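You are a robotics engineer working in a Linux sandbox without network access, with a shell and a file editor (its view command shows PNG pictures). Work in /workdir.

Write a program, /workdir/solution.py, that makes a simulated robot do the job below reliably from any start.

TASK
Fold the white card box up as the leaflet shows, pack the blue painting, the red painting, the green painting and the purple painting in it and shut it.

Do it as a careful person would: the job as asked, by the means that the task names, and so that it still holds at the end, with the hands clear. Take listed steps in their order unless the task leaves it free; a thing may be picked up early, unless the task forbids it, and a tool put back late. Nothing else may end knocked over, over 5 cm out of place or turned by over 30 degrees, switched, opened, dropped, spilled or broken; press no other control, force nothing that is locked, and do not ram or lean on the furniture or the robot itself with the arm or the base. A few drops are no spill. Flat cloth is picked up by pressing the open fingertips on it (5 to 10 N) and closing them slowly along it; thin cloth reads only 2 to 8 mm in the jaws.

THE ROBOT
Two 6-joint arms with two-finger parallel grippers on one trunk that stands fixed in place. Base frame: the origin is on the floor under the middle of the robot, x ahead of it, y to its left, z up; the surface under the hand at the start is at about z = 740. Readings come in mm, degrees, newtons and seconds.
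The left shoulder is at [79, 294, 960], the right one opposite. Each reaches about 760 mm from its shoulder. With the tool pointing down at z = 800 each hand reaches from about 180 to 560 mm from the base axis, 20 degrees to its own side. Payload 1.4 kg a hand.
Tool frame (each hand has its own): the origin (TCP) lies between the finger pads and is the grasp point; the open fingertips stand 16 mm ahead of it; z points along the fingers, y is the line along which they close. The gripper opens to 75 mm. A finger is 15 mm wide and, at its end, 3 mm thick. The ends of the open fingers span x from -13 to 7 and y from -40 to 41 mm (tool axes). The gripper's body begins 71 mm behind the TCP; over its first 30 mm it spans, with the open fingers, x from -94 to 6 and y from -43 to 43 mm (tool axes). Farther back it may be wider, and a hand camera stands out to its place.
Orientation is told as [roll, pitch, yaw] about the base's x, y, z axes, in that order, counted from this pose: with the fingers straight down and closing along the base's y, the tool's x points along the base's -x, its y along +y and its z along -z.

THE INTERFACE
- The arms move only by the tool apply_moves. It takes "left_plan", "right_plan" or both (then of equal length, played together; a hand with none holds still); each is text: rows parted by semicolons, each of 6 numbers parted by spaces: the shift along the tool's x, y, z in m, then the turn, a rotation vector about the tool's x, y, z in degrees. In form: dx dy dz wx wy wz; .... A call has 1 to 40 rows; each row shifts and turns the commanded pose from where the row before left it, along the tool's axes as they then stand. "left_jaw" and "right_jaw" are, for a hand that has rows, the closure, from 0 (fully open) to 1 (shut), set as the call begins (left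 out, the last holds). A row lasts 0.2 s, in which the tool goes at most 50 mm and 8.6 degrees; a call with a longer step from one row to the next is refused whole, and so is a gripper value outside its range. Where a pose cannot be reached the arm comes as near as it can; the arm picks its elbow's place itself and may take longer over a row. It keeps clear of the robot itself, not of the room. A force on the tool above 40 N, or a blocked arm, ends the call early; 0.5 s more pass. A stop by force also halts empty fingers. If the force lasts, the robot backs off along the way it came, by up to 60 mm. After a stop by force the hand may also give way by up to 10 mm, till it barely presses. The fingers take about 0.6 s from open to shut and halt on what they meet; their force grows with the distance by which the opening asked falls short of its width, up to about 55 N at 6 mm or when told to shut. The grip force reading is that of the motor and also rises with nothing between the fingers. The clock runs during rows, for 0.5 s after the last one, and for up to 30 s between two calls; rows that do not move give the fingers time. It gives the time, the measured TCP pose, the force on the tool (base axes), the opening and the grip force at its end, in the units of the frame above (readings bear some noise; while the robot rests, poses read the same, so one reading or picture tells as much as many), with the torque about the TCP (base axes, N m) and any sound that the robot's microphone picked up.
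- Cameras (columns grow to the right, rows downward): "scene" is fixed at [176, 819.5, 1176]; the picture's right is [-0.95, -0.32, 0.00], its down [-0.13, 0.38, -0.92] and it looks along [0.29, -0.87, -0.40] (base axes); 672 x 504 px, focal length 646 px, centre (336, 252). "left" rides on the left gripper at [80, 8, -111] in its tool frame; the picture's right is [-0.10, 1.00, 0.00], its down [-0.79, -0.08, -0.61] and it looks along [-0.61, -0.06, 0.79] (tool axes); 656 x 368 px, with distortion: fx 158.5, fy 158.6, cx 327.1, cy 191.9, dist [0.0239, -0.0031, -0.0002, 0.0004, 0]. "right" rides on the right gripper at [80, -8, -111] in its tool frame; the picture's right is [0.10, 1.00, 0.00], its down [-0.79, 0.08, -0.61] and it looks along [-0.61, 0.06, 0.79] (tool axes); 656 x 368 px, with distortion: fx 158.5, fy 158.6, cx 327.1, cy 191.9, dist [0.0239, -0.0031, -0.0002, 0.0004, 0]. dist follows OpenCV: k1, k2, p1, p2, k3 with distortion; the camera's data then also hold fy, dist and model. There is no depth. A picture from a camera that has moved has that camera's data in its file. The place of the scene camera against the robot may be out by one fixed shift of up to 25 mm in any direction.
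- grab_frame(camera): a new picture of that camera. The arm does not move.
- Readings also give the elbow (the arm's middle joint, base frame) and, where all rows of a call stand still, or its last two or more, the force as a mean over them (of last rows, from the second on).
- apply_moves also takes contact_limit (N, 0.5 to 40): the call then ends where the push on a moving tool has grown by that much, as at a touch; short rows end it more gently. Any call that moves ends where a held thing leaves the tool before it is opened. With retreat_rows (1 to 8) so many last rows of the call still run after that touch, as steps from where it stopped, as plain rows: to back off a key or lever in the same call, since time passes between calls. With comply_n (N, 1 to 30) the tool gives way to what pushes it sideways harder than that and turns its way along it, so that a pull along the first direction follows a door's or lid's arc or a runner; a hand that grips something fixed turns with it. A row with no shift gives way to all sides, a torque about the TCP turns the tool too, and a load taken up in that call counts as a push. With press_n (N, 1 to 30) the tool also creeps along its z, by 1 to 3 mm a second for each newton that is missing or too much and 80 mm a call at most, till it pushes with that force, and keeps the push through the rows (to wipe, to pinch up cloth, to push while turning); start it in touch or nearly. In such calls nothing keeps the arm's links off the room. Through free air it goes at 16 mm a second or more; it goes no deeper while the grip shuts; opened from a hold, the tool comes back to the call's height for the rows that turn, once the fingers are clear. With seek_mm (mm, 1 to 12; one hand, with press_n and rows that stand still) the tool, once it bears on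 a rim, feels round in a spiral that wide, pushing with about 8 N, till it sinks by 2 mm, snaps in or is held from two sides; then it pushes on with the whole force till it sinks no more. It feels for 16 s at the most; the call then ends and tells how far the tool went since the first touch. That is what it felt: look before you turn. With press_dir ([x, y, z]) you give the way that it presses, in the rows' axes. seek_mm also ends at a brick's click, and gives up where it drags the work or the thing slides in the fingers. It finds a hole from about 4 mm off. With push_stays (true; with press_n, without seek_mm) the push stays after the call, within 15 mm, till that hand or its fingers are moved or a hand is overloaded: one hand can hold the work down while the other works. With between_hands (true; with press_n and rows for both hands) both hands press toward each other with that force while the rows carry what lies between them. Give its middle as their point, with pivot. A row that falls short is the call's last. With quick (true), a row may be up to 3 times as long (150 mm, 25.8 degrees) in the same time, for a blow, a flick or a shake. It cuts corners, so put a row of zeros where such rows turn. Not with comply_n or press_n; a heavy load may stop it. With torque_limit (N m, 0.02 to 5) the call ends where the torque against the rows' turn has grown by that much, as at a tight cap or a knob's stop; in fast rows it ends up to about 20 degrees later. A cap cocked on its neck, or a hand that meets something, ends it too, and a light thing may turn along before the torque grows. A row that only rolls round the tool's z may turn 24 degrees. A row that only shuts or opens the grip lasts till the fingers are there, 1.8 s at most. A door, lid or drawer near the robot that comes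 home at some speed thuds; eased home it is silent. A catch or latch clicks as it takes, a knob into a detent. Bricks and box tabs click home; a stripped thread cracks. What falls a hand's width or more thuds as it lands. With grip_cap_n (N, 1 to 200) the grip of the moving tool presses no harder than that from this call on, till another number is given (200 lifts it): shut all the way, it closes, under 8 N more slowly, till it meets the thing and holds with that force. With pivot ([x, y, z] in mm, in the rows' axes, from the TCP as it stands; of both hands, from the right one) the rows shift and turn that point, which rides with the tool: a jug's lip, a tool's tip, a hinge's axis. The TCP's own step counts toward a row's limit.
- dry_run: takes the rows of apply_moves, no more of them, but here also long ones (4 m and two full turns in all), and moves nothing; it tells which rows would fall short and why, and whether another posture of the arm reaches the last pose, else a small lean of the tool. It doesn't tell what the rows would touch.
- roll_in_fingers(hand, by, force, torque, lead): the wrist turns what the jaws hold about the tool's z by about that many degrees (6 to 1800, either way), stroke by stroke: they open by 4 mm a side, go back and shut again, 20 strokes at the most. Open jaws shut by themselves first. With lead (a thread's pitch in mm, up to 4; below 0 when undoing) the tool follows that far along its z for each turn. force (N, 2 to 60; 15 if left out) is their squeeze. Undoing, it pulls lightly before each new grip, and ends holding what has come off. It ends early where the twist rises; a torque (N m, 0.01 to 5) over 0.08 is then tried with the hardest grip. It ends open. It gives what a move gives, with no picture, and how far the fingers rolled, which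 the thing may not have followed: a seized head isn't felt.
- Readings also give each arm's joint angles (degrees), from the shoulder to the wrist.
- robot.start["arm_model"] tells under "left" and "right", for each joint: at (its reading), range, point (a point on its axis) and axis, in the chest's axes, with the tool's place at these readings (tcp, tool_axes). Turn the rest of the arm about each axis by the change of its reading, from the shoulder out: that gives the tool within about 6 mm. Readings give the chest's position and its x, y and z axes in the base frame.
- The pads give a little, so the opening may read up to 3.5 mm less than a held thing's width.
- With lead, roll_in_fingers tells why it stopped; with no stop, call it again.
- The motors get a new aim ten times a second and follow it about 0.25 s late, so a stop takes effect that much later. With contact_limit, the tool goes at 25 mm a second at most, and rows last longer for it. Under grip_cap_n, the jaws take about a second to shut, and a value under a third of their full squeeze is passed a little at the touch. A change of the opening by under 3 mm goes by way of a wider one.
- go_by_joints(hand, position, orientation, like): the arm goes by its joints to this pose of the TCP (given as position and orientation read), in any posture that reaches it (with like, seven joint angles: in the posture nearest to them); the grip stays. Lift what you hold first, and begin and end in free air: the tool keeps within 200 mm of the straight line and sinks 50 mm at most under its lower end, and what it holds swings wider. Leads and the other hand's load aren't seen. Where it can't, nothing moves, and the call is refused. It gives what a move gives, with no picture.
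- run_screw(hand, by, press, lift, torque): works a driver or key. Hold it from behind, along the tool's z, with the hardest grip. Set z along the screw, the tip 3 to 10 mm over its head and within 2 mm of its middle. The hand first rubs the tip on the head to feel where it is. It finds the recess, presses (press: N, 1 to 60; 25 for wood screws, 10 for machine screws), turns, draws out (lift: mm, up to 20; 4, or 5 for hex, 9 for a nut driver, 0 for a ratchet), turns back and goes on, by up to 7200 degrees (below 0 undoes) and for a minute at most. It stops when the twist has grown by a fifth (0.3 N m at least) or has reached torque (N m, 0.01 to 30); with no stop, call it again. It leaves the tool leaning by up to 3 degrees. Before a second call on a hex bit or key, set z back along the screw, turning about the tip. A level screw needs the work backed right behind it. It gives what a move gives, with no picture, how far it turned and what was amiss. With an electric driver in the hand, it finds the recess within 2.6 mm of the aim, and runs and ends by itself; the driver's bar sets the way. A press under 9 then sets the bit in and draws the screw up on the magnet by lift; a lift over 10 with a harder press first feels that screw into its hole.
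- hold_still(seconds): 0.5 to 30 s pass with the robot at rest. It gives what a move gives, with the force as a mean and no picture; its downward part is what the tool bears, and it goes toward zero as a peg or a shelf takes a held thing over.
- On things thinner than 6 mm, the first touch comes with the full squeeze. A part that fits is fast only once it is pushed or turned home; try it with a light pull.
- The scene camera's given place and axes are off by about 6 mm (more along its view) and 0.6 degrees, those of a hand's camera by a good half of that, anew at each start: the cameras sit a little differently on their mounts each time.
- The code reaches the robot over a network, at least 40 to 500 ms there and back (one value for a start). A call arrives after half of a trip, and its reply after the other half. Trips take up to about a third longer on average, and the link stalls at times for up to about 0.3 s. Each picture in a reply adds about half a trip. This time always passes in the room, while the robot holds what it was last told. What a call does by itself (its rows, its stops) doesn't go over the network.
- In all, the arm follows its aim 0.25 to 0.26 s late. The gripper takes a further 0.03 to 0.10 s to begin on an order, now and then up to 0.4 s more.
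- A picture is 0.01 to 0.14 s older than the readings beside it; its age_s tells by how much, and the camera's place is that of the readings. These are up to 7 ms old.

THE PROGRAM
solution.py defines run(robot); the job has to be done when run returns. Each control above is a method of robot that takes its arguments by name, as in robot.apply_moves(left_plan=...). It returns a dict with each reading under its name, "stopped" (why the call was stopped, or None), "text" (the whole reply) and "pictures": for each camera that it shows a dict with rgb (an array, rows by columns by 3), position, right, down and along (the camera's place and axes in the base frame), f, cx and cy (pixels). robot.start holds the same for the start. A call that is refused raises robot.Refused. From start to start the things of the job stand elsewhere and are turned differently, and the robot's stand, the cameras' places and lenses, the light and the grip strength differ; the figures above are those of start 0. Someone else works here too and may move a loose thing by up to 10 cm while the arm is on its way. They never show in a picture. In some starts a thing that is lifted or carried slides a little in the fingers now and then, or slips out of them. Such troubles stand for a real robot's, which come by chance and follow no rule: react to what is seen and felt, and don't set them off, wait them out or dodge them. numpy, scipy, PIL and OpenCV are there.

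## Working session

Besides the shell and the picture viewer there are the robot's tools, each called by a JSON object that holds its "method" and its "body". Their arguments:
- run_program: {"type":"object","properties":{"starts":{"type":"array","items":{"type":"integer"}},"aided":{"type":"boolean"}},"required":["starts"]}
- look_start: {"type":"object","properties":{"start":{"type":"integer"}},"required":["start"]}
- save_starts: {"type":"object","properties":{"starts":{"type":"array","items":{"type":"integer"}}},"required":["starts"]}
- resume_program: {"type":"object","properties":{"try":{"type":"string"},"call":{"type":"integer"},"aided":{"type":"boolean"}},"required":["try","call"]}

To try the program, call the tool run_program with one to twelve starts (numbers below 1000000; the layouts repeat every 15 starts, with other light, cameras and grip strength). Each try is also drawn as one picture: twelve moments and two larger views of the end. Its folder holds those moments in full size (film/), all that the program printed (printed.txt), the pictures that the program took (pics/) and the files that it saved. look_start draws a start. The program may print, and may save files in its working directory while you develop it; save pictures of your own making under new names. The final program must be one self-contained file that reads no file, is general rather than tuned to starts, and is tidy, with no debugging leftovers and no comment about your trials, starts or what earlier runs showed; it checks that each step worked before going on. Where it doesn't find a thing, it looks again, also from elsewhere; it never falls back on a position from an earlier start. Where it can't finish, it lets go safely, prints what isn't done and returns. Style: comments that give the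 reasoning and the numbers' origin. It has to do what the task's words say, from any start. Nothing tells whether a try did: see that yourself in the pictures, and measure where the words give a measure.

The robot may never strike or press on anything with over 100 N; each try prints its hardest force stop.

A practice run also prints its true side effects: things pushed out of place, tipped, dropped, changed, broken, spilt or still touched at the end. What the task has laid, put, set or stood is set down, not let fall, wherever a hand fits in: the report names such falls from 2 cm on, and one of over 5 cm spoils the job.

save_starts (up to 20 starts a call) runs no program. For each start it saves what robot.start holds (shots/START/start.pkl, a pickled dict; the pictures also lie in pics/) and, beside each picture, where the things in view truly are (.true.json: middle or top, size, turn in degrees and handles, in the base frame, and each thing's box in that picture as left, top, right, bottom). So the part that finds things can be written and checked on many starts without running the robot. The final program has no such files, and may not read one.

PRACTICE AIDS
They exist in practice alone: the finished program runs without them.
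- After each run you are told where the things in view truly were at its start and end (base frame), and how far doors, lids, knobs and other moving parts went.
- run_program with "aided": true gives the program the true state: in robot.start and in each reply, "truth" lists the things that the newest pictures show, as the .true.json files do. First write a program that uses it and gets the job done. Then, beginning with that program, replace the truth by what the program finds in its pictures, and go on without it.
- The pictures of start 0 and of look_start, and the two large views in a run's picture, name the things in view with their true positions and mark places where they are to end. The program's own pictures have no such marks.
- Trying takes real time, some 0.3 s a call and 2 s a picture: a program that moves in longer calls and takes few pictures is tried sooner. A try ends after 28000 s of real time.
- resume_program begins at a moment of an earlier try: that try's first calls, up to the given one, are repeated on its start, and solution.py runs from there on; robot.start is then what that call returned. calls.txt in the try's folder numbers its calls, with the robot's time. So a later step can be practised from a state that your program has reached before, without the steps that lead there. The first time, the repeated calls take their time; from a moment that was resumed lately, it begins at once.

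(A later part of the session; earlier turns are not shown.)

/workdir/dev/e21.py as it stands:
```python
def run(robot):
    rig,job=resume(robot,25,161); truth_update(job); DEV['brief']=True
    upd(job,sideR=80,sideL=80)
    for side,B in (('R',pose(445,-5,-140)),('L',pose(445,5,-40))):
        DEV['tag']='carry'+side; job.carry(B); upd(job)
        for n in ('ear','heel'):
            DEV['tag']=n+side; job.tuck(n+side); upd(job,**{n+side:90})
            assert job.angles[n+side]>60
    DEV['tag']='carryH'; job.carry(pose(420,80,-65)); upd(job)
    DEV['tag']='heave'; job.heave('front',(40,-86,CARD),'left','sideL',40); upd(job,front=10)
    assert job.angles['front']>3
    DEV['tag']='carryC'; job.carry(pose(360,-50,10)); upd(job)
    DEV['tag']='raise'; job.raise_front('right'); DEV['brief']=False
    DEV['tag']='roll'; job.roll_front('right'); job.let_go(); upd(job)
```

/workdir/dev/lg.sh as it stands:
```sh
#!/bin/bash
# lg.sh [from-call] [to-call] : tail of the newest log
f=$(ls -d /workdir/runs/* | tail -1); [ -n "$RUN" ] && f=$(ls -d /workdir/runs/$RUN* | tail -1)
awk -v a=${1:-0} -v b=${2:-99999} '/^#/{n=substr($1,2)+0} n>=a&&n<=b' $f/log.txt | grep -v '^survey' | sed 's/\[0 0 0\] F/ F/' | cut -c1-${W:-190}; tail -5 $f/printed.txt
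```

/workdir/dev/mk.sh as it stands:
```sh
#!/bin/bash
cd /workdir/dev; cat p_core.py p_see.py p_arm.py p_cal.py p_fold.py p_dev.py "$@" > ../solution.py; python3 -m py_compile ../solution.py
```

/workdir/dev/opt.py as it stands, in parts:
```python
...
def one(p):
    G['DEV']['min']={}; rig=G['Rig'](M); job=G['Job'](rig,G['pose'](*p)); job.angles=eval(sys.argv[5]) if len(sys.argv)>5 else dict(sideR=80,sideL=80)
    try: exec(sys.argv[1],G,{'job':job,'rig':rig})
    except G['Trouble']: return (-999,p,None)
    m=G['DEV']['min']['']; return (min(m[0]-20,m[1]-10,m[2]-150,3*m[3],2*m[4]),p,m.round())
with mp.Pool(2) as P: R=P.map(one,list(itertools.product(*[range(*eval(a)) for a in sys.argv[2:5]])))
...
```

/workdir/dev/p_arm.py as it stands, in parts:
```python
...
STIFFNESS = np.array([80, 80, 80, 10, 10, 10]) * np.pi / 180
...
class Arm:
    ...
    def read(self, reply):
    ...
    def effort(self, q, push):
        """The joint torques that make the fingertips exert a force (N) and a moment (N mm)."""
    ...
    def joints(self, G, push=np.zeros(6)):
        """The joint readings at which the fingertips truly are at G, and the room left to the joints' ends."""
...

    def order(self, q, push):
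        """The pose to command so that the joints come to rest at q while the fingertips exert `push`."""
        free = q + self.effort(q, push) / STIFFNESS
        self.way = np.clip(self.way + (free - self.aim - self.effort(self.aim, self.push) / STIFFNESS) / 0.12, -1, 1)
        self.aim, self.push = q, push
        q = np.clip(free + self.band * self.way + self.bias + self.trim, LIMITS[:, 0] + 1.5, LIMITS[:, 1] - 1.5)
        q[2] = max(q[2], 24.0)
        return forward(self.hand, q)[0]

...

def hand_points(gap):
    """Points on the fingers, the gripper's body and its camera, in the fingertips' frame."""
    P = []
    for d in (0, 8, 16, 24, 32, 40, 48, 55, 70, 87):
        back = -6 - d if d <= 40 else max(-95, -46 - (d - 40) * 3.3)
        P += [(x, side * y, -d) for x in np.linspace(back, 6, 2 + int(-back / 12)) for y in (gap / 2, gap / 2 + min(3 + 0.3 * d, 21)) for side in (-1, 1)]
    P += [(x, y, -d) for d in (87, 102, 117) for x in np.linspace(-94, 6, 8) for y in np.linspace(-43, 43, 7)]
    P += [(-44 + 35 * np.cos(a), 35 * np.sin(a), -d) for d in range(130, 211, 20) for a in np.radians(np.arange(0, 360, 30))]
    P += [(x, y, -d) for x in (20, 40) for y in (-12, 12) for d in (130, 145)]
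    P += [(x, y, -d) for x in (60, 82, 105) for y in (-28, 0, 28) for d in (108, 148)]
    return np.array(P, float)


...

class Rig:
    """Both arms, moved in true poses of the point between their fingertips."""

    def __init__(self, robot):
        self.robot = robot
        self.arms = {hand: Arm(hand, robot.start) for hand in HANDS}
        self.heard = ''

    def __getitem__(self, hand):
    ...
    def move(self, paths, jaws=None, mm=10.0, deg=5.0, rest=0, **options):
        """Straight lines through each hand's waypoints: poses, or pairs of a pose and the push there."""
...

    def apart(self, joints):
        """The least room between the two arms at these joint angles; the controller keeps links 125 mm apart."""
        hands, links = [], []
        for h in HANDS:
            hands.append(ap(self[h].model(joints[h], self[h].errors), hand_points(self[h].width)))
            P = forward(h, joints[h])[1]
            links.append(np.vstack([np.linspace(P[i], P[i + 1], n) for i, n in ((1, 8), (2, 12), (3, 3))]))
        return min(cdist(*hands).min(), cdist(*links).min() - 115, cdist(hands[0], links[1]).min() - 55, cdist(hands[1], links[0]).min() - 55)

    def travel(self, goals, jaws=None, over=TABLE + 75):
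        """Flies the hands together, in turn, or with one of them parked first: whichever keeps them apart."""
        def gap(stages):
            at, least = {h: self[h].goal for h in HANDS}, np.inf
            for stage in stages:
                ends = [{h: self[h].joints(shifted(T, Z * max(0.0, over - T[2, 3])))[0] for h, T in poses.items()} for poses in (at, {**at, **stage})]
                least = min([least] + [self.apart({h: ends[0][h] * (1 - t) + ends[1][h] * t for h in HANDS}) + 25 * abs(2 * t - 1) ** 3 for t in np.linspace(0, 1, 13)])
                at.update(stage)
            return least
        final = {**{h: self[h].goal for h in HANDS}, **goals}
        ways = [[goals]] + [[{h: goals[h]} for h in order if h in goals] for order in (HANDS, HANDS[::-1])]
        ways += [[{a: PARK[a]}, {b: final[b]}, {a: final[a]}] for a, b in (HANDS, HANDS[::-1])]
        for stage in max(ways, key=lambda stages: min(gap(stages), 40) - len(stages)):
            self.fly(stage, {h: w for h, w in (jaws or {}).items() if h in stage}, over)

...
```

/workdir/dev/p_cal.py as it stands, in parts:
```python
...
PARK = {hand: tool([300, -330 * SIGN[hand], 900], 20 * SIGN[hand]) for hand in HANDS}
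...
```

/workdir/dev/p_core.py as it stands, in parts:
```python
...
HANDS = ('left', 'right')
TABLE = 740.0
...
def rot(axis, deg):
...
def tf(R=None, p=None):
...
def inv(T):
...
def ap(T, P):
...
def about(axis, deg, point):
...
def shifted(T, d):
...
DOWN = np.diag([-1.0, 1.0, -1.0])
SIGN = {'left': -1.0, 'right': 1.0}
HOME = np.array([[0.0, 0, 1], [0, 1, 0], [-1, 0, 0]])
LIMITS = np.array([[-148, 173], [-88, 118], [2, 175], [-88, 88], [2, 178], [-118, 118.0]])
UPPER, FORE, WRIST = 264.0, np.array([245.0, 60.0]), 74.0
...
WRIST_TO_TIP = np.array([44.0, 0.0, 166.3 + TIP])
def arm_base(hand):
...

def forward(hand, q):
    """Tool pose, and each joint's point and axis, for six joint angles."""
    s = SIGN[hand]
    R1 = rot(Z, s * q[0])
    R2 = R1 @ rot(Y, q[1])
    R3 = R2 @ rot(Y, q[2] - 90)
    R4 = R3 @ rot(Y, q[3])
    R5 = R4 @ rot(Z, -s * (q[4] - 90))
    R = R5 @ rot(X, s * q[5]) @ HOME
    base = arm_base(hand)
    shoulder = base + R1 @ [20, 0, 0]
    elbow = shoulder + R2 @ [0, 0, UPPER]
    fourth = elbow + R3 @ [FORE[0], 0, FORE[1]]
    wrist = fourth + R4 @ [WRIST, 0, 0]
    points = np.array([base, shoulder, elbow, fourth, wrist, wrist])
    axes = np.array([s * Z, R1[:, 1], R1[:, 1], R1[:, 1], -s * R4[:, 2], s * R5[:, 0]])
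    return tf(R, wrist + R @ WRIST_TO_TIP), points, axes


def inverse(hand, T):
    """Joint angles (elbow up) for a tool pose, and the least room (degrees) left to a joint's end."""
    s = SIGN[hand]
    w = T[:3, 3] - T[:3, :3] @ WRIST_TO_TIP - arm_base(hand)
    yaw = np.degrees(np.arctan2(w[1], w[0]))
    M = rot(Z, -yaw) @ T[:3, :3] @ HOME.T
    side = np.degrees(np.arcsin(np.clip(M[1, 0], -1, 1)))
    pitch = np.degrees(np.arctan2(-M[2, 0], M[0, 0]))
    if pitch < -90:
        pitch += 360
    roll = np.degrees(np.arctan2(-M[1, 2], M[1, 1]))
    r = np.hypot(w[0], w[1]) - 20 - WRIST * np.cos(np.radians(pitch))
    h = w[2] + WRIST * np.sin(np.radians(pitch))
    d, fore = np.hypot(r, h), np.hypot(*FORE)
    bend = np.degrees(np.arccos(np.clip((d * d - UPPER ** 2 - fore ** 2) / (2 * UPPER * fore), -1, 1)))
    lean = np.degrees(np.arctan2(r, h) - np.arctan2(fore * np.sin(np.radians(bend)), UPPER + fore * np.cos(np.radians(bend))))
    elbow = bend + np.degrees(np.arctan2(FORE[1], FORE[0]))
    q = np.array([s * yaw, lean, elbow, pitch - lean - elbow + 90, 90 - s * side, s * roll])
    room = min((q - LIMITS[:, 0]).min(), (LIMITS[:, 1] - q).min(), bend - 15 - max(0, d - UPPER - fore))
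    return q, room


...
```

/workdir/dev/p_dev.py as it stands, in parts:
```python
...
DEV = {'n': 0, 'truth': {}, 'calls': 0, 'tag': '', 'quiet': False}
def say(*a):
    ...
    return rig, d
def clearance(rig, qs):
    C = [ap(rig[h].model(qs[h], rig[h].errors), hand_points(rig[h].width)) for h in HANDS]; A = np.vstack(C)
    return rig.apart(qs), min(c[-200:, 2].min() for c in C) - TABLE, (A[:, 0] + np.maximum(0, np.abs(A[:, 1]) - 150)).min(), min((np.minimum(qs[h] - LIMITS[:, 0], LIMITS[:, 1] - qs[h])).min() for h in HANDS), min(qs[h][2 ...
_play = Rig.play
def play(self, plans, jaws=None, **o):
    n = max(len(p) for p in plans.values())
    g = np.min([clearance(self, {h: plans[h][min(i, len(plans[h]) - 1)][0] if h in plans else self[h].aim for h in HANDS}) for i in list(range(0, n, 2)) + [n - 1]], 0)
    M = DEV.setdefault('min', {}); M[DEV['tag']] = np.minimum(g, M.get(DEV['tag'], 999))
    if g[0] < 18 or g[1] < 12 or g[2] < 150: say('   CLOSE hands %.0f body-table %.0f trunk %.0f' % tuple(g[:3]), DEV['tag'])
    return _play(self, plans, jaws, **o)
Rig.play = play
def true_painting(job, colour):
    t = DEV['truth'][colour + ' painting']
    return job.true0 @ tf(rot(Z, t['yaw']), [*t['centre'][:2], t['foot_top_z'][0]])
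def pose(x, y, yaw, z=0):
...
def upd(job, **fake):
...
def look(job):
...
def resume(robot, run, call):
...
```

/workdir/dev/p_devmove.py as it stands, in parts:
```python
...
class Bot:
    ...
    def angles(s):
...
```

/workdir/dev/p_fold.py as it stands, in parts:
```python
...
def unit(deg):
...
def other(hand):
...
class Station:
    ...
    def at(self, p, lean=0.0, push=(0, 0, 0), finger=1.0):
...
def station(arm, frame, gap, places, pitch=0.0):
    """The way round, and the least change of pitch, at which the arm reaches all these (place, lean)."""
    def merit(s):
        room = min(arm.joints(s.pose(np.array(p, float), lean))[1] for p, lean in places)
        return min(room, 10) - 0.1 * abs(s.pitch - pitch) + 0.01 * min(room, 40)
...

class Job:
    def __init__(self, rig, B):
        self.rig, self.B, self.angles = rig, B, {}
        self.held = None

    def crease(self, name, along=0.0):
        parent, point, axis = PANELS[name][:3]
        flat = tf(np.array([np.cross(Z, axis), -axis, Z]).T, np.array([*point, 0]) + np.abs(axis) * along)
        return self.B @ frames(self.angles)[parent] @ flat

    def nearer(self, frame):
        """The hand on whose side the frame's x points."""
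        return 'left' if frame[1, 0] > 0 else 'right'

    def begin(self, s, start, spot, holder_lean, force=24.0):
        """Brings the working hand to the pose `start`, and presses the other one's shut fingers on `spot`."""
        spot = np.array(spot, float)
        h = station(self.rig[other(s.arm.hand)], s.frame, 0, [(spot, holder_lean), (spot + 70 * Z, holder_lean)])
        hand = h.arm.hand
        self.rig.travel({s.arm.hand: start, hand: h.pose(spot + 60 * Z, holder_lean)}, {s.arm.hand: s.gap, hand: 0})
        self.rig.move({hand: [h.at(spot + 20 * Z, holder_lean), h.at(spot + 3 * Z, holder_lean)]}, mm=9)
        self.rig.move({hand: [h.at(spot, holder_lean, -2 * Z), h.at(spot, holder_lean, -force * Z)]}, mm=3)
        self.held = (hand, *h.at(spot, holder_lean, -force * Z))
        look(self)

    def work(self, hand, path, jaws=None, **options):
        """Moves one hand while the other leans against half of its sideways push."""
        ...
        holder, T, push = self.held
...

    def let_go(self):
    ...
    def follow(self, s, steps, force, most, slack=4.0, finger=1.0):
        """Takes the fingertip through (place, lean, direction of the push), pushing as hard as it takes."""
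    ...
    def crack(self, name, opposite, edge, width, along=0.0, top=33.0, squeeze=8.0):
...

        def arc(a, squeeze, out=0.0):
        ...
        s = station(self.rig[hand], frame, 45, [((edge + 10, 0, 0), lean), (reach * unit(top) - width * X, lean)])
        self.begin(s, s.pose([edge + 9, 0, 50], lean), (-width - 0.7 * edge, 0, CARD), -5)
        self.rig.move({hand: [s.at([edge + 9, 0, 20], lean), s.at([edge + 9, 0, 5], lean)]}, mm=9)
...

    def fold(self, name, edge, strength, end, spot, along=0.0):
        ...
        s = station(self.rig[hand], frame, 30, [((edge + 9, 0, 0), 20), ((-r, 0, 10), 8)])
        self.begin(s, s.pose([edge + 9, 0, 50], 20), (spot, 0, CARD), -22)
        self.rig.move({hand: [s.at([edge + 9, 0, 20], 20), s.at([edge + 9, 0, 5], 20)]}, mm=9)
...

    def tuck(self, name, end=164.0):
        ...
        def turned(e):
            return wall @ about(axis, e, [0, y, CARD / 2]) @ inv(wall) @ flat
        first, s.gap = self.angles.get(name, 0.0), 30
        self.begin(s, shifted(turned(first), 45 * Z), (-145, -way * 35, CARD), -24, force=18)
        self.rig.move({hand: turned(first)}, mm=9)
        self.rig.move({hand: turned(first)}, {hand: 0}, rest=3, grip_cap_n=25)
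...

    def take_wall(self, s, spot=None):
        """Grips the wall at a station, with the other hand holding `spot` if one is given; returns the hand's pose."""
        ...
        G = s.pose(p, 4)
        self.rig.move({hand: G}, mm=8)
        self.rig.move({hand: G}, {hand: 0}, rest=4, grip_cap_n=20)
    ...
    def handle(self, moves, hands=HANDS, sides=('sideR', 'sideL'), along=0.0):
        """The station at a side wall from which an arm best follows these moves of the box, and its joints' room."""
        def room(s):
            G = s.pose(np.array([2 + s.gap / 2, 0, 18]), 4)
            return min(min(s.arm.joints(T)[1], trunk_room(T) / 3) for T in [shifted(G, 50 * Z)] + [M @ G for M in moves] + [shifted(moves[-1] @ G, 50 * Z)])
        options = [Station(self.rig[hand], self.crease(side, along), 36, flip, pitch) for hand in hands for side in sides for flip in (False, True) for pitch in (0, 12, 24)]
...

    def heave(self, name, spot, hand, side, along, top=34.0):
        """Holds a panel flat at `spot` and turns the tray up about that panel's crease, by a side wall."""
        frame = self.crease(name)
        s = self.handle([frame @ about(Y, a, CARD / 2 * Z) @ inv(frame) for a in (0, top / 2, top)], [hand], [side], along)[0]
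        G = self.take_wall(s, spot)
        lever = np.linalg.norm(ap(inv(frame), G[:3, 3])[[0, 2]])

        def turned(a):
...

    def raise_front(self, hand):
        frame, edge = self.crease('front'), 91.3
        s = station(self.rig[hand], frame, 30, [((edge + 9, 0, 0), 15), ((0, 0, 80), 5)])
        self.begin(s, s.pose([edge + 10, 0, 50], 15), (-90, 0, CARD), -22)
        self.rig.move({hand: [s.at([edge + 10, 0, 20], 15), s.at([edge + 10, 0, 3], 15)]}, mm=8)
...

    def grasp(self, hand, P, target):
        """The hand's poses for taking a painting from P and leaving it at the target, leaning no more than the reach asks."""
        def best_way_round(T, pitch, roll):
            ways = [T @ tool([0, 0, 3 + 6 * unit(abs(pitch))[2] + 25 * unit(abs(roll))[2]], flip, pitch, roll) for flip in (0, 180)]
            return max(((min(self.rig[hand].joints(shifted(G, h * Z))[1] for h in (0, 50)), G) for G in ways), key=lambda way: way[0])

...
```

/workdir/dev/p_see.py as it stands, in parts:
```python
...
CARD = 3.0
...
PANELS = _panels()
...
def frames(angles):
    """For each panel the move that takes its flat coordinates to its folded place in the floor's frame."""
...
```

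```bash
cd /workdir/dev; python3 - <<'E'
s=open('p_core.py').read()
a=s.index('def forward('); b=s.index('def inverse(')
s=s[:a]+'''def link_frames(hand, q):
    """The frames of upper arm, forearm, the two wrist links and the fingertips, for six joint angles."""
    s = SIGN[hand]
    R1 = rot(Z, s * q[0])
    R2 = R1 @ rot(Y, q[1])
    R3 = R2 @ rot(Y, q[2] - 90)
    R4 = R3 @ rot(Y, q[3])
    R5 = R4 @ rot(Z, -s * (q[4] - 90))
    R = R5 @ rot(X, s * q[5]) @ HOME
    shoulder = arm_base(hand) + R1 @ [20, 0, 0]
    elbow = shoulder + R2 @ [0, 0, UPPER]
    fourth = elbow + R3 @ [FORE[0], 0, FORE[1]]
    wrist = fourth + R4 @ [WRIST, 0, 0]
    return np.array([tf(R2, shoulder), tf(R3, elbow), tf(R4, fourth), tf(R5, wrist), tf(R, wrist + R @ WRIST_TO_TIP)])


def forward(hand, q):
    """The fingertips' pose, and each joint's point and axis."""
    s, F = SIGN[hand], link_frames(hand, q)
    across = F[0, :3, 1]
    return F[4], np.array([arm_base(hand), *F[[0, 1, 2, 3, 3], :3, 3]]), np.array([s * Z, across, across, across, -s * F[2, :3, 2], s * F[3, :3, 0]])


'''+s[b:]
open('p_core.py','w').write(s)
s=open('p_arm.py').read()
a=s.index('def hand_points('); b=s.index('class Rig:')
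s=s[:a]+'''# Balls (link, x, y, z, radius) that cover an arm with the margin that its controller keeps, as dry_run tells it.
BALLS = np.array([(0, 0, 0, 264, 50), (0, 0, 0, 204, 52), (1, 16, 0, 60, 80), (1, 120, 0, 60, 28), (1, 175, 0, 60, 30), (1, 229, 0, 62, 45),
                  (1, 252, 0, 62, 45), (2, 22, 0, 0, 42), (2, 84, 0, 46, 25), (2, 55, 0, 71, 30), (3, -10, 0, 5, 29), (3, 5, 0, 72, 30),
                  (4, -45, 0, -164, 30), (4, -45, 0, -110, 40), (4, 82, 0, -128, 26), (4, 43, 0, -140, 12), (4, -45, 0, -60, 25)]
                 + [(4, x, side * y, z, r) for side in (1, -1) for x, y, z, r in ((3, 55, -76, 10), (-45, 52, -80, 13), (-85, 53, -76, 12), (-15, 36, -20, 15))], float)


def balls(hand, q):
    F = link_frames(hand, q)[BALLS[:, 0].astype(int)]
    return np.einsum('kij,kj->ki', F[:, :3, :3], BALLS[:, 1:4]) + F[:, :3, 3]


def apart(joints):
    """The least room between the two arms at these joint angles."""
    return (cdist(*(balls(hand, joints[hand]) for hand in HANDS)) - BALLS[:, 4] - BALLS[:, 4:]).min()


def trunk_room(hand, q):
    """The room between an arm and the robot's pedestal, which is guarded out to x = 160, |y| = 250, z = 870."""
    P = balls(hand, q)
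    beyond = np.c_[P[:, 0], np.abs(P[:, 1]), P[:, 2]] - [160, 250, 870]
    return (np.linalg.norm(np.maximum(beyond, 0), axis=1) + np.minimum(beyond.max(1), 0) - BALLS[:, 4]).min()


'''+s[b:]
a=s.index('    def apart(self'); b=s.index('    def travel(')
s=s[:a]+s[b:]
s=s.replace('self.apart({h: ends','apart({h: ends').replace('min(gap(stages), 40)','min(gap(stages), 30)')
open('p_arm.py','w').write(s)
s=open('p_dev.py').read()
a=s.index('def clearance('); b=s.index('def true_painting')
s=s[:a]+'''def clearance(rig, qs):
    cmd = {h: q + rig[h].effort(q, p) / STIFFNESS for h, (q, p) in qs.items()}; qs = {h: v[0] for h, v in qs.items()}
    cam = min(ap(forward(h, qs[h])[0], [(105, 0, -108), (-94, 43, -71), (-94, -43, -71)])[:, 2].min() for h in HANDS) - TABLE
    return min(apart(qs), apart(cmd)), cam, min(trunk_room(h, Q[h]) for h in HANDS for Q in (qs, cmd)), min((np.minimum(Q[h] - LIMITS[:, 0], LIMITS[:, 1] - Q[h])).min() for h in HANDS for Q in (qs, cmd)), min(Q[h][2] - 28.8 for h in HANDS for Q in (qs, cmd))
_play = Rig.play
def play(self, plans, jaws=None, **o):
    n = max(len(p) for p in plans.values())
    g = np.min([clearance(self, {h: plans[h][min(i, len(plans[h]) - 1)] if h in plans else (self[h].aim, self[h].push) for h in HANDS}) for i in list(range(0, n, 2)) + [n - 1]], 0)
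    M = DEV.setdefault('min', {}); M[DEV['tag']] = np.minimum(g, M.get(DEV['tag'], 999))
    if g[0] < 12 or g[1] < 12 or g[2] < 10: say('   CLOSE hands %.0f body-table %.0f trunk %.0f' % tuple(g[:3]), DEV['tag'])
    return _play(self, plans, jaws, **o)
Rig.play = play
'''+s[b:]
open('p_dev.py','w').write(s)
s=open('p_fold.py').read()
s=s.replace("return min(min(s.arm.joints(T)[1], trunk_room(T) / 3) for T in","return min(s.arm.room(T) for T in")
s=s.replace("room = min(arm.joints(s.pose(np.array(p, float), lean))[1] for","room = min(arm.room(s.pose(np.array(p, float), lean)) for")
s=s.replace("min(self.rig[hand].joints(shifted(G, h * Z))[1] for","min(self.rig[hand].room(shifted(G, h * Z)) for")
open('p_fold.py','w').write(s)
s=open('p_arm.py').read()
s=s.replace('''    def order(self, q, push):''','''    def room(self, G):
        """Degrees to spare at G; 3 mm from the trunk count as one."""
        q, room = self.joints(G)
        return min(room, trunk_room(self.hand, q) / 3 - 3)

    def order(self, q, push):''')
open('p_arm.py','w').write(s)
s=open('opt.py').read()
s=s.replace('min(m[0]-20,m[1]-10,m[2]-150,3*m[3],2*m[4])','min(m[0],m[1]-5,m[2]-5,3*m[3],2*m[4])')
open('opt.py','w').write(s)
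E
./mk.sh e21.py; python3 mock.py 13; python3 opt.py "job.tuck('earR');job.tuck('heelR')" 400,481,25 -100,61,32 -155,-114,10
```

```text
160 lines
carryR         hands 238 table  84 trunk 118 joints  29 reach  64
earR           hands  -3 table  53 trunk  44 joints  29 reach  14
heelR          hands   3 table  65 trunk  92 joints  14 reach  10
carryL         hands  24 table  78 trunk 100 joints  14 reach  10
earL           hands   6 table  41 trunk  34 joints  29 reach  23
heelL          hands  18 table  66 trunk  80 joints  19 reach  19
carryH         hands  32 table  88 trunk 119 joints  19 reach  19
heave          hands  30 table  57 trunk  79 joints  25 reach  43
carryC         hands  46 table  76 trunk 134 joints  27 reach  37
raise          hands   5 table  52 trunk  40 joints  27 reach  37
roll           hands -15 table  51 trunk  37 joints  30 reach  60
19 (475, 60, -115) [19. 53. 79. 11. 17.]
19 (450, 60, -115) [19. 53. 54. 14. 18.]
19 (475, 28, -115) [19. 53. 79.  8. 11.]
19 (425, 60, -115) [19. 53. 29. 16. 20.]
19 (450, 28, -115) [19. 53. 54. 10. 12.]
```

```bash
cd /workdir/dev; python3 - <<'E'
s=open('p_fold.py').read()
a=s.index('    def begin('); b=s.index('    def work(')
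s=s[:a]+'''    def finger_room(self, T, gap=0.0):
        """How far the fingers at T stay from the panels that stand up."""
        P, least = ap(inv(self.B) @ T, finger_points(gap)), 50.0
        for name, F in frames(self.angles).items():
            outline = np.array(PANELS[name][3])
            if ap(F, np.c_[outline, 0 * outline[:, 0]])[:, 2].max() > 15:
                Q = ap(inv(F), P) - CARD / 2 * Z
                beyond = np.maximum(0, np.maximum(outline.min(0) - Q[:, :2], Q[:, :2] - outline.max(0)))
                least = min(least, np.linalg.norm(np.c_[beyond, Q[:, 2]], axis=1).min())
        return least

    def begin(self, hand, gap, path, spots, force=24.0):
        """Brings a hand to the start of its path, and presses the other one's shut fingers on one of the spots.

        Spot, turn and lean are those that leave the most room to the working arm, the joints' ends and the walls.
        """
        holder, push = self.rig[other(hand)], -force * np.r_[Z, 0, 0, 0]
        busy = np.array([balls(hand, self.rig[hand].joints(T)[0]) for T in path]).reshape(-1, 3)

        def merit(T):
            q, room = holder.joints(T)
            if room < 3:
                return room - 100
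            told = q + holder.effort(q, push) / STIFFNESS
            gaps = [(cdist(balls(holder.hand, j), busy) - BALLS[:, 4:] - np.tile(BALLS[:, 4], len(path))).min() for j in (q, told)]
            room = min(room, inverse(holder.hand, forward(holder.hand, told)[0])[1], holder.room(shifted(T, 70 * Z)))
            least = min(*gaps, 3 * room, trunk_room(holder.hand, told), 45)
            return min(least, 3 * self.finger_room(T) - 6) + 10 * -T[2, 2]
        tilts = [np.eye(3)] + [rot(rot(Z, a) @ X, 22) for a in range(0, 360, 45)]
        heading = np.degrees(np.arctan2(*(self.B[:3, 3] - arm_base(holder.hand))[1::-1]))
        T = max((tf(tilt @ rot(Z, heading + turn) @ DOWN, ap(self.B, [*spot, CARD])) for spot in spots for turn in range(-90, 91, 30) for tilt in tilts), key=merit)
        say('hold', ap(inv(self.B), T[:3, 3]), merit(T))
        T = shifted(T, Z * (6 * abs(T[2, 0]) + 3 * abs(T[2, 1])))
        self.rig.travel({hand: path[0], holder.hand: shifted(T, 60 * Z)}, {hand: gap, holder.hand: 0})
        self.rig.move({holder.hand: [shifted(T, 20 * Z), shifted(T, 3 * Z)]}, mm=9)
        self.rig.move({holder.hand: [(T, push * 2 / force), (T, push)]}, mm=3)
        self.held = (holder.hand, T, push)
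        look(self)

'''+s[b:]
s=s.replace('''class Job:''','''def finger_points(gap):
    """Points on the outline of the fingers, up to 55 mm from their tips."""
    return np.array([(x, side * (gap / 2 + 3 + 0.3 * d), -d) for d in range(0, 56, 8) for x in np.linspace(-6 - d - 2.3 * max(0, d - 40), 6, 2 + d // 7) for side in (-1, 1)])


class Job:''')
s=s.replace("self.begin(s, s.pose([edge + 9, 0, 50], lean), (-width - 0.7 * edge, 0, CARD), -5)",
 "self.begin(hand, s.gap, [s.pose([edge + 9, 0, 50], lean), arc(0, 0)[0], arc(top, 0)[0]], self.spots(frame, [-width - 0.7 * edge], [0]))")
s=s.replace("self.begin(s, s.pose([edge + 9, 0, 50], 20), (spot, 0, CARD), -22)",
 "self.begin(hand, s.gap, [s.pose([edge + 9, 0, 50], 20), s.pose(30 * Z, 5), s.pose(r * unit(end), 8)], self.spots(frame, [spot], [0]))")
s=s.replace('''        first, s.gap = self.angles.get(name, 0.0), 30
        self.begin(s, shifted(turned(first), 45 * Z), (-145, -way * 35, CARD), -24, force=18)
''','''        first = self.angles.get(name, 0.0)
        spots = self.spots(frame, [-125, -150], -way * np.array([0, 35, 105, 140])) + self.spots(frame, [-170], -way * np.array([105, 140]))
        self.begin(hand, 30, [shifted(turned(first), 45 * Z)] + [turned(e) for e in np.linspace(first, end, 9)], spots, 18)
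''')
s=s.replace('''    def nearer(self''','''    def spots(self, frame, across, along):
        """A grid of places in a crease's frame, in the floor's coordinates."""
        return [ap(inv(self.B) @ frame, [u, v, 0])[:2] for u in across for v in along]

    def nearer(self''')
a=s.index('    def take_wall('); b=s.index('        self.rig.move({hand: G}, mm=8)')
s=s[:a]+'''    def take_wall(self, s, moves=(), spots=None):
        """Grips the wall at a station, with the other hand holding one of the spots if any are given; returns the hand's pose."""
        hand, G = s.arm.hand, s.pose(np.array([2 + s.gap / 2, 0, 18]), 4)
        if spots:
            self.begin(hand, s.gap, [shifted(G, 50 * Z)] + [M @ G for M in moves], spots)
        else:
            self.rig.travel({hand: shifted(G, 50 * Z), other(hand): PARK[other(hand)]}, {hand: s.gap})
'''+s[b:]
s=s.replace('''        s = self.handle([frame @ about(Y, a, CARD / 2 * Z) @ inv(frame) for a in (0, top / 2, top)], [hand], [side], along)[0]
        G = self.take_wall(s, spot)
''','''        moves = [frame @ about(Y, a, CARD / 2 * Z) @ inv(frame) for a in (0, top / 2, top)]
        G = self.take_wall(self.handle(moves, [hand], [side], along)[0], moves, spots)
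''').replace("def heave(self, name, spot,","def heave(self, name, spots,").replace("Holds a panel flat at `spot`","Holds a panel flat at one of the spots")
s=s.replace("self.begin(s, s.pose([edge + 10, 0, 50], 15), (-90, 0, CARD), -22)",
 "self.begin(hand, s.gap, [s.pose([edge + 10, 0, 50], 15), s.pose([0, 0, 80], 8), s.pose([-6, 0, 78], 12), s.pose([6, 0, 48], 4), s.pose([15, 0, 15], 0), s.pose([2, 0, 12], 0)], [(x, y) for x in (-40, 0, 40) for y in (15, 35)])")
open('p_fold.py','w').write(s)
s=open('e21.py').read()
s=s.replace("(40,-86,CARD)","[(30,-86),(45,-86)]").replace("pose(445,-5,-140)","pose(450,50,-122)").replace("pose(445,5,-40)","pose(450,-50,-58)")
open('e21.py','w').write(s)
E
./mk.sh e21.py; time python3 mock.py 13; grep hold /tmp/mock/log.txt
```

```text
151 lines
carryR         hands 223 table  84 trunk 119 joints  29 reach  52
earR           hands  17 table  76 trunk  50 joints  20 reach  19
heelR          hands  17 table  75 trunk  54 joints  19 reach  19
carryL         hands  71 table 103 trunk 119 joints  25 reach  39
earL           hands  23 table  69 trunk  39 joints  24 reach  33
heelL          hands  23 table  68 trunk 108 joints  25 reach  33
carryH         hands  86 table  89 trunk 119 joints  25 reach  47
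heave          hands  35 table  68 trunk  39 joints  25 reach  67
carryC         hands  51 table  76 trunk  99 joints  27 reach  37
raise          hands  14 table  55 trunk  16 joints  27 reach  37
roll           hands   2 table  55 trunk  12 joints  30 reach  60
hold [-58.5 35. 3. ] 26.25
hold [-33.5 -105. 3. ] 54.27
hold [58.5 0. 3. ] 27.85
hold [33.5 -140. 3. ] 55.0
hold [45. -86. 3.] 44.71
hold [0. 35. 3.] 12.28
real	0m7.060s
user	0m7.114s
sys	0m0.088s
```

```bash
cd /workdir/dev; sed -i 's/for x in (-40, 0, 40) for y in (15, 35)\])/for x in (-40, 0, 40) for y in (35, 50)])/; s/tilts = \[np.eye(3)\] + \[rot(rot(Z, a) @ X, 22) for a in range(0, 360, 45)\]/tilts = [np.eye(3)] + [rot(rot(Z, a + yaw_of(self.B)) @ X, lean) for a in range(0, 360, 45) for lean in (15, 28)]/' p_fold.py; sed -i 's/pose(360,-50,10)/pose(385,-50,5)/' e21.py; ./mk.sh e21.py; time python3 mock.py 13; grep hold /tmp/mock/log.txt
```

```text
142 lines
carryR         hands 223 table  84 trunk 119 joints  29 reach  52
earR           hands  13 table  65 trunk  50 joints  20 reach  39
heelR          hands  13 table  82 trunk  60 joints  19 reach  39
carryL         hands  69 table 103 trunk 103 joints  25 reach  38
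earL           hands  15 table  75 trunk  39 joints  24 reach  34
heelL          hands  15 table  68 trunk 109 joints  25 reach  34
carryH         hands  87 table  89 trunk 119 joints  25 reach  47
heave          hands  45 table  55 trunk  45 joints  25 reach  67
carryC         hands  69 table  76 trunk 109 joints  25 reach  30
raise          hands  47 table  24 trunk  86 joints  25 reach  29
roll           hands  36 table  24 trunk  84 joints  28 reach  55
hold [-58.5 35. 3. ] 24.23
hold [-33.5 -140. 3. ] 54.66
hold [58.5 0. 3. ] 31.09
hold [33.5 -140. 3. ] 55.0
hold [45. -86. 3.] 48.95
hold [0. 50. 3.] 40.33
real	0m10.749s
user	0m10.771s
sys	0m0.109s
```

{"method": "resume_program", "body": {"try": "025_start13", "call": 161, "aided": true}}

```text
start 13: the program ran to its end; ended at 588 s after 133 calls; force stops 0; side effects: none; picture: runs/030_start13/film.png
truly, at the start (base frame, mm): white card box middle [405.0, -11.0, 741.0], turned -105.0 degrees; blue painting middle [413.0, 195.0, 748.0], turned -118.0 degrees; white card box inside top [407.0, -11.0, 743.0], turned -105.0 degrees; red painting middle [397.0, -276.0, 748.0], turned 41.0 degrees; green painting middle [638.0, 208.0, 748.0], turned 61.0 degrees; purple painting middle [588.0, -276.0, 748.0], turned 140.0 degrees; white card box left front ear middle [345.0, 122.0, 741.0], turned to -0.0 degrees (shut 90.0, open 0.0); white card box wall top middle [294.0, 19.0, 741.0], turned to -0.0 degrees (shut 90.0, open 0.0); white card box inner wall middle [270.0, 25.0, 741.0], turned to 0.0 degrees (shut 90.0, open 0.0); white card box front wall middle [318.0, 12.0, 741.0], turned to -0.0 degrees (shut 90.0, open 0.0); white card box left side middle [435.0, 98.0,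 741.0], turned to 0.0 degrees (shut 90.0, open 0.0); white card box right front ear middle [287.0, -96.0, 741.0], turned to -0.0 degrees (shut 90.0, open 0.0); white card box right side middle [376.0, -120.0, 741.0], turned to 0.0 degrees (shut 90.0, open 0.0); white card box left back ear middle [522.0, 75.0, 741.0], turned to 0.0 degrees (shut 90.0, open 0.0); white card box right back ear middle [463.0, -143.0, 741.0], turned to 0.0 degrees (shut 90.0, open 0.0); white card box back wall middle [493.0, -34.0, 741.0], turned to -0.0 degrees (shut 90.0, open 0.0)
truly, at the end (base frame, mm): white card box middle [386.0, -13.0, 742.0], turned 2.0 degrees; blue painting middle [332.0, 406.0, 748.0], turned 179.0 degrees; white card box inside top [386.0, -11.0, 743.0], turned 2.0 degrees; red painting middle [327.0, -411.0, 748.0], turned -1.0 degrees; green painting middle [444.0, 405.0, 748.0], turned 179.0 degrees; purple painting middle [434.0, -412.0, 748.0], turned 179.0 degrees; white card box inner wall middle [390.0, -116.0, 804.0], turned to 1.4 degrees (shut 90.0, open 0.0); white card box wall top middle [390.0, -105.0, 782.0], turned to 3.5 degrees (shut 90.0, open 0.0); white card box front wall middle [389.0, -93.0, 760.0], turned to 59.6 degrees (shut 90.0, open 0.0); white card box left back ear middle [304.0, 59.0, 770.0], turned to 68.6 degrees (shut 90.0, open 0.0); white card box left side middle [286.0, -17.0, 761.0], turned to 65.8 degrees (shut 90.0, open 0.0); white card box left front ear middle [313.0, -83.0, 772.0], turned to 85.6 degrees (shut 90.0, open 0.0); white card box right front ear middle [464.0, -77.0, 772.0], turned to 85.7 degrees (shut 90.0, open 0.0); white card box back wall middle [383.0, 78.0, 742.0], turned to -0.0 degrees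 (shut 90.0, open 0.0); white card box right back ear middle [462.0, 58.0, 771.0], turned to 85.6 degrees (shut 90.0, open 0.0); white card box right side middle [487.0, -9.0, 761.0], turned to 66.0 degrees (shut 90.0, open 0.0)
truly, parts that move: white card box left front ear turns from 90 (shut) to 0 (open) degrees: -0 at the start, -2.3 to 163.6 on the way, 85.6 at the end; white card box wall top turns from 90 (shut) to 0 (open) degrees: -0 at the start, -0.6 to 15 on the way, 3.5 at the end; white card box inner wall turns from 90 (shut) to 0 (open) degrees: 0 at the start, -0.3 to 11.8 on the way, 1.4 at the end; white card box front wall turns from 90 (shut) to 0 (open) degrees: -0 at the start, -1.1 to 105.3 on the way, 59.6 at the end; white card box left side turns from 90 (shut) to 0 (open) degrees: 0 at the start, 0 to 86.9 on the way, 65.8 at the end; white card box right front ear turns from 90 (shut) to 0 (open) degrees: -0 at the start, -1 to 164.1 on the way, 85.7 at the end; white card box right side turns from 90 (shut) to 0 (open) degrees: 0 at the start, 0 to 87.2 on the way, 66 at the end; white card box left back ear turns from 90 (shut) to 0 (open) degrees: 0 at the start, -3.4 to 163.7 on the way, 68.6 at the end
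```

```bash
cd /workdir/dev; ./lg.sh | cut -c1-170
```

```text
#162 look scene earL=-2.3 sideL?=81.2 earR?=-1.0 sideR?=81.1 heelL?=-2.2 heelR?=-1.0 wingL?=1.2 wingR?=1.4 box(406 -11 741 y-105 t0)
#166 carryR r[95 -3 16] e[1 -3 -4] F[1 0 0] w2 sideR=86.6 box(406 -14 741 y-106 t0)
#167 carryR r[25 -12 17] e[3 -12 -2] F[3 -4 1] w3 back=1.0 box(437 48 743 y-121 t1)
#168 carryR r[22 -7 19] e[1 -7 -1] F[0 -2 0] w30 sideR=81.2 back=-0.0
hold [-58.5 105. 3. ] 22.03
#176 earR r[94 -117 21] e[-1 -2 -3] F[2 0 1] w2 sideR=86.0
#177 earR r[80 -19 23] e[1 1 -2] F[-2 1 -2] w2 earR=164.1
#178 earR r[42 -63 27] e[-2 -1 -1] F[0 0 0] w2 earR=92.5
#179 earR r[43 -65 27] e[-1 -1 -2] F[1 0 0] w30 earR=85.7 sideR=81.3
hold [-33.5 -140. 3. ] 54.66
#191 heelR r[96 113 22] e[1 0 -2] F[0 0 0] w2 sideR=85.3 heelR=-2.1
#192 heelR r[79 20 24] e[-2 -2 -1] F[-2 1 -1] w2 heelR=163.4
#193 heelR r[45 64 27] e[-1 1 -1] F[1 0 0] w2 heelR=91.8
#194 heelR r[44 65 27] e[-2 0 0] F[1 -1 0] w30 sideR=81.5 heelR=85.5
#202 carryL l[38 -23 21] e[8 -7 1] F[1 -3 0] w3 sideL=85.4 back=2.5 box(434 -60 745 y-62 t3)
#203 carryL l[34 -19 21] e[3 -2 0] F[-1 -1 1] w30 sideL=81.3 back=-0.0 box(434 -60 742 y-62 t0)
hold [58.5 -0. 3. ] 30.67
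#211 earL l[-95 -116 24] e F[2 0 1] w2 sideL=85.3
#212 earL l[-79 -17 25] e[0 3 0] F[2 0 -1] w2 earL=163.6 sideL=86.9
#213 earL l[-43 -64 28] e[1 -2 0] F[-1 0 0] w2 earL=92.8 sideL=86.0
#214 earL l[-43 -64 28] e F[0 1 0] w30 earL=85.7 sideL=81.4
hold [33.5 -140. 3. ] 55.0
#226 heelL l[-96 111 22] e[-1 -1 -2] F[0 0 1] w2 sideL=85.2 heelL=-3.4
#227 heelL l[-80 21 24] e[0 1 -1] F[2 0 0] w2 front=-1.1 heelL=163.7
#228 heelL l[-47 63 27] e[-2 1 -1] F[-3 -3 -1] w2 heelL=92.2
#229 heelL l[-45 66 28] e[1 2 1] F[-2 -1 0] w30 sideL=81.6 heelL=85.6
#236 carryH l[-95 0 16] e[-2 0 -3] F[-1 -1 1] w2 front=-0.1 sideL=86.3 box(434 -57 742 y-61 t0)
#237 carryH l[-219 58 18] e[1 0 -1] F[3 2 0] w2 box(420 75 742 y-66 t0)
#238 carryH l[-221 58 17] e[-1 -1 -2] F[2 1 -1] w30 sideL=81.6
hold [45. -86. 3.] 39.97
#246 heave l[-94 38 17] e[0 -3 -2] F[0 -1 1] w16 sideL=80.2 heelL=77.4
#247 heave l[-94 10 74] e[1 -1 -2] F[1 2 -6] w2 top=0.9 front=33.1 sideL=85.7 earR=91.8 heelL=69.0 box(409 71 779 y-66 t33)
#248 heave l[-94 33 37] e[-1 -2 -2] F[-1 -3 0] w2 front=10.4 earR=85.2 box(419 75 754 y-66 t10)
#251 heave l[-94 38 20] e[0 -2 0] F[-3 -3 1] w2 box(421 76 743 y-66 t1)
#252 heave l[-93 40 20] e[1 0 1] F[-2 -1 0] w30 sideL=81.6
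#257 carryC r[94 4 20] e[0 -2 -2] F[0 -1 2] w3 sideR=85.5 box(423 76 741 y-66 t0)
#258 carryC r[129 3 20] e[0 -1 -1] F[0 -1 0] w3 box(386 -51 742 y4 t0)
#259 carryC r[129 3 21] e[0 -1 -1] F[0 -3 0] w30 sideR=81.6
hold [-40. 50. 3.] 30.82
#266 raise r[-1 -156 7] e[-1 0 0] F[0 1 1] w30 top=-0.3 front=6.7
#267 raise r[-3 -141 8] e[-3 3 2] F[-1 -4 0] w31 front=8.7
#268 raise r[-3 -128 43] e[-3 3 3] F[-1 -5 0] w31 top=6.2 inner=5.3 front=27.1
#269 raise r[-3 -102 68] e[-3 3 0] F[-1 -2 0] w31 top=8.4 inner=7.2 front=48.4
#270 raise r[-3 -65 82] e[-3 6 -1] F[-3 -3 -1] w31 earL=86.8 top=7.3 inner=6.2 front=77.1 earR=86.8
#271 raise r[-3 -46 82] e[-3 5 -1] F[-1 -3 0] w31 earL=90.9 front=90.7 earR=90.9
#272 raise r[-2 -128 105] e[-2 -1 -1] F[-1 1 -1] w30 earL=85.7 top=1.4 inner=1.4 front=44.2 earR=85.7
#273 roll r[-1 -176 101] e[-1 -1 0] F[1 0 0] w44 
#274 roll r[-2 -176 52] e[-2 -1 0] F[0 0 1] w44 
#275 roll r[-3 -95 72] e[-3 6 -1] F[-2 -2 -1] w44 earL=88.9 top=3.5 inner=2.9 front=87.1 earR=88.9
#276 roll r[-2 -76 73] e[-1 11 -1] F[-2 -4 0] w44 earL=111.8 top=13.0 inner=10.4 front=93.4 sideL=80.3 earR=111.9
#277 roll r[-2 -74 73] e[-2 3 2] F[-2 -4 3] w44 earL=115.5 top=14.5 inner=11.8 earR=115.5
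#278 roll r[-3 -79 64] e[-3 -10 -1] F[-1 -5 4] w44 earL=122.1 inner=10.3 front=95.1 sideL=78.1 earR=127.3
#279 roll r[-3 -77 64] e[-3 -8 -1] F[-2 -5 4] w44 earL=125.4 front=96.6 sideL=75.6 earR=137.4
#280 roll r[-3 -78 55] e[-3 -15 -2] F[-1 -6 6] w44 earL=140.1 top=11.9 inner=5.7 front=102.2 sideL=70.6 earR=148.4
#281 roll r[-3 -81 50] e[-3 -21 2] F[-1 -6 8] w44 earL=143.5 top=7.7 inner=1.6 front=103.7 sideL=69.1 earR=147.1
#282 roll r[-2 -80 51] e[-3 -23 12] F[-1 -3 13] w44 earL=146.0 front=105.3 sideL=67.4
#283 roll r[-4 -86 36] e[-4 -30 -3] F[1 -3 8] w44 earL=143.8 inner=4.1 sideL=66.3 earR=144.7
#284 roll r[-4 -87 30] e[-3 -28 -2] F[1 -2 4] w44 earL=141.8 earR=142.5
#285 roll r[-5 -87 29] e[-5 -23 3] F[0 -3 1] w44 earL=140.5 top=6.4 front=104.2 earR=141.0
#286 roll r[-4 -81 28] e[-4 -23 10] F[-1 -6 6] w30 earL=139.5 sideL=65.1
#287 roll r[-2 -77 25] e[-2 -18 11] F[-1 -3 5] w19 earL=133.2 front=102.9 earR=133.9
#288 roll r[-2 -75 19] e[-2 -9 7] F[-1 -2 4] w10 earL=123.0 top=8.3 front=100.8 earR=123.5
#289 roll r[-3 -76 17] e[-3 -8 5] F[2 -1 1] w6 earL=116.1 top=7.2 front=99.3 earR=116.5
#290 roll r[-3 -79 16] e[-4 -11 4] F[-1 -4 1] w23 earL=128.6 top=8.4 inner=2.9 front=102.9 earR=130.7
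#291 roll r[-4 -74 86] e[-4 -8 -3] F[2 -1 -1] w24 earL=95.9 top=6.0 front=92.8 earR=95.9
#292 roll l[-39 48 23] e[1 -2 -3] F[1 1 -2] w0 earL=85.6 top=3.5 inner=1.4 front=59.7 earR=85.7 sideR=66.0 heelR=93.3 box(386 -13 742 y2 t0)
#293 roll l[-40 50 74] e[1 1 -2] F[0 0 -1] w0 heelR=85.6
#294 look scene 
```

```bash
cd /workdir/dev
python3 - <<'E'
s=open('p_fold.py').read()
a=s.index('    def raise_front('); b=s.index('    def grasp(')
s=s[:a]+'''    def front_station(self):
        frame = self.crease('front')
        hand = self.nearer(frame)
        s = station(self.rig[hand], frame, 30, [((100, 0, 0), 15), ((0, 0, 80), 5), ((45, 0, 15), -15)])
        s.frame = shifted(frame, 8 * s.pose(np.zeros(3))[:3, 0] * [1, 1, 0])
        return s, hand

    def hold_for_front(self, s, path):
        self.begin(s.arm.hand, s.gap, path, [(x, y) for x in (-40, 0, 40) for y in (35, 50)], 30)

    def crease_roll(self):
        """Lifts the front upright, grips its end and swings it back down, so that the wall's top creases bend; then presses them flat."""
        (s, hand), edge = self.front_station(), 91.3
        self.hold_for_front(s, [s.pose([edge + 10, 0, 50], 15), s.pose([0, 0, 80], 8), s.pose([15, 0, 58], 0), s.pose([60, 0, 14], -15), s.pose([10, 0, 15], 8)])
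        self.rig.move({hand: [s.at([edge + 10, 0, 20], 15), s.at([edge + 10, 0, 2], 15)]}, mm=8)
        for part in ((6,), (18, 30), (42, 54), (66, 78)):
            self.work(hand, [s.at(edge * unit(a) - [2.5, 0, min(10, 4 + a / 2)], np.interp(a, [50, 90], [15, 8]), min(a / 18, 1) * 2.6 * unit(a + 90) - np.interp(a, [30, 70], [3.5, 0]) * unit(a)) for a in part], mm=6, rest=1)
        s.gap = 3

        def gripped(front, inner, force):
            p = 1.5 * Z + 43.2 * unit(front) + 6.5 * unit((front + inner) / 2) + 9 * unit(inner)
            return s.at(p, 90 - inner, force * unit(front - 90), finger=0)
        self.work(hand, (shifted(gripped(82, 82, 0)[0], -10 * s.frame[:3, 0]), gripped(82, 82, -2)[1]), mm=6)
        self.work(hand, gripped(82, 82, -2), 0, mm=4, rest=2, grip_cap_n=40)
        for part in (((70, 88, 1.5), (58, 93, 4)), ((44, 98, 5.5), (28, 102, 6.5)), ((14, 105, 7), (0, 105, 9))):
            self.work(hand, [gripped(*p) for p in part], mm=4, rest=1)
        s.gap = 26
        steps = [(np.array([45, 0, 7]) + 33 * unit(a) - 1.5 * unit(a + 90), 8, unit(a + 90)) for a in (105, 125, 142, 158, 174)]
        self.work(hand, s.at(steps[0][0], 0, 3 * steps[0][2]), s.gap, mm=4, grip_cap_n=200)
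        force = self.follow(s, steps[1:], 5, 14, 2)
        back = steps[-2::-1]
        self.work(hand, [s.at(p, lean, way * 0.5 * force * max(0, 1 - k / 3)) for k, (p, lean, way) in enumerate(back)] + [s.at([62, 0, 42], 8), s.at([62, 0, 75], 8)], mm=6)

    def roll_front(self):
        """Raises the front wall with the outer finger, presses the inner wall down with the other and pinches the two together."""
        s, hand = self.front_station()
        s.gap = 74
        path = [s.pose([62, 0, 70], 22), s.pose([62, 0, 1], 22), s.pose([2, 0, 30], 25), s.pose([2, 0, 20], 0)]
        if self.held:
            self.rig.move({hand: path[0]}, {hand: s.gap})
        else:
            self.hold_for_front(s, path)
        self.rig.move({hand: [s.at([62, 0, 20], 22), s.at([62, 0, 4], 22)]}, mm=9)
        self.rig.move({hand: s.at([62, 0, 1], 22, -1.5 * Z)}, mm=3)
        self.work(hand, [s.at([x, 0, z], 22, [fx, 0, fz]) for x, z, fx, fz in ((41, 2, -3, 0), (37, 7, -4.5, 2), (32, 16, -4.5, 3))], mm=3.5, rest=1)
        force = self.follow(s, [(33 * unit(a) + 1.5 * Z + 1.5 * unit(a - 90), 24, unit(a + 90)) for a in (50, 70, 88)], 4.5, 9, 2)
        for gap, lean, z, press, share in ((56, 24, 33, 0, 1), (44, 20, 33, 1.5, 0.8), (42, 10, 31, 4, 0.4), (39, 3, 25, 5, 0.3), (33, 0, 19, 5, 0.4), (22, 0, 13, 3, 0.6), (13, 0, 11, 0, 0.7), (5, 0, 11, 0, 0.7)):
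            s.gap = gap
            self.work(hand, s.at([2.5 - max(0, 9.5 - gap) / 2, 0, z], lean, -share * force * X - press * Z), gap, mm=4, rest=1)
        s.gap = 24
        self.work(hand, s.at([9, 0, 12], 0), 24, mm=4, rest=1)
        self.work(hand, s.at([9, 0, 70], 0), mm=8)
        self.let_go()

'''+s[b:]
s=s.replace("        self.held = (holder.hand, T, push)\n","        self.held = (holder.hand, T, push)\n        say('held', holder.force)\n")
open('p_fold.py','w').write(s)
E
cat > e23.py <<'E'

def run(robot):
    rig,job=resume(robot,30,260); upd(job)
    DEV['tag']='pre'; job.crease_roll(); upd(job)
    DEV['tag']='roll'; job.roll_front(); upd(job)
E
sed -n '258,263p' ../runs/030_start13/calls.txt; ./mk.sh e23.py; python3 mock.py 13
```

```text
258 524.9 s apply_moves
259 525.9 s apply_moves
260 527.5 s apply_moves
261 527.6 s grab_frame
262 532.8 s apply_moves
263 534.9 s apply_moves
83 lines
pre            hands  43 table  30 trunk  34 joints   6 reach  28
roll           hands  26 table  30 trunk  70 joints   9 reach  27
```

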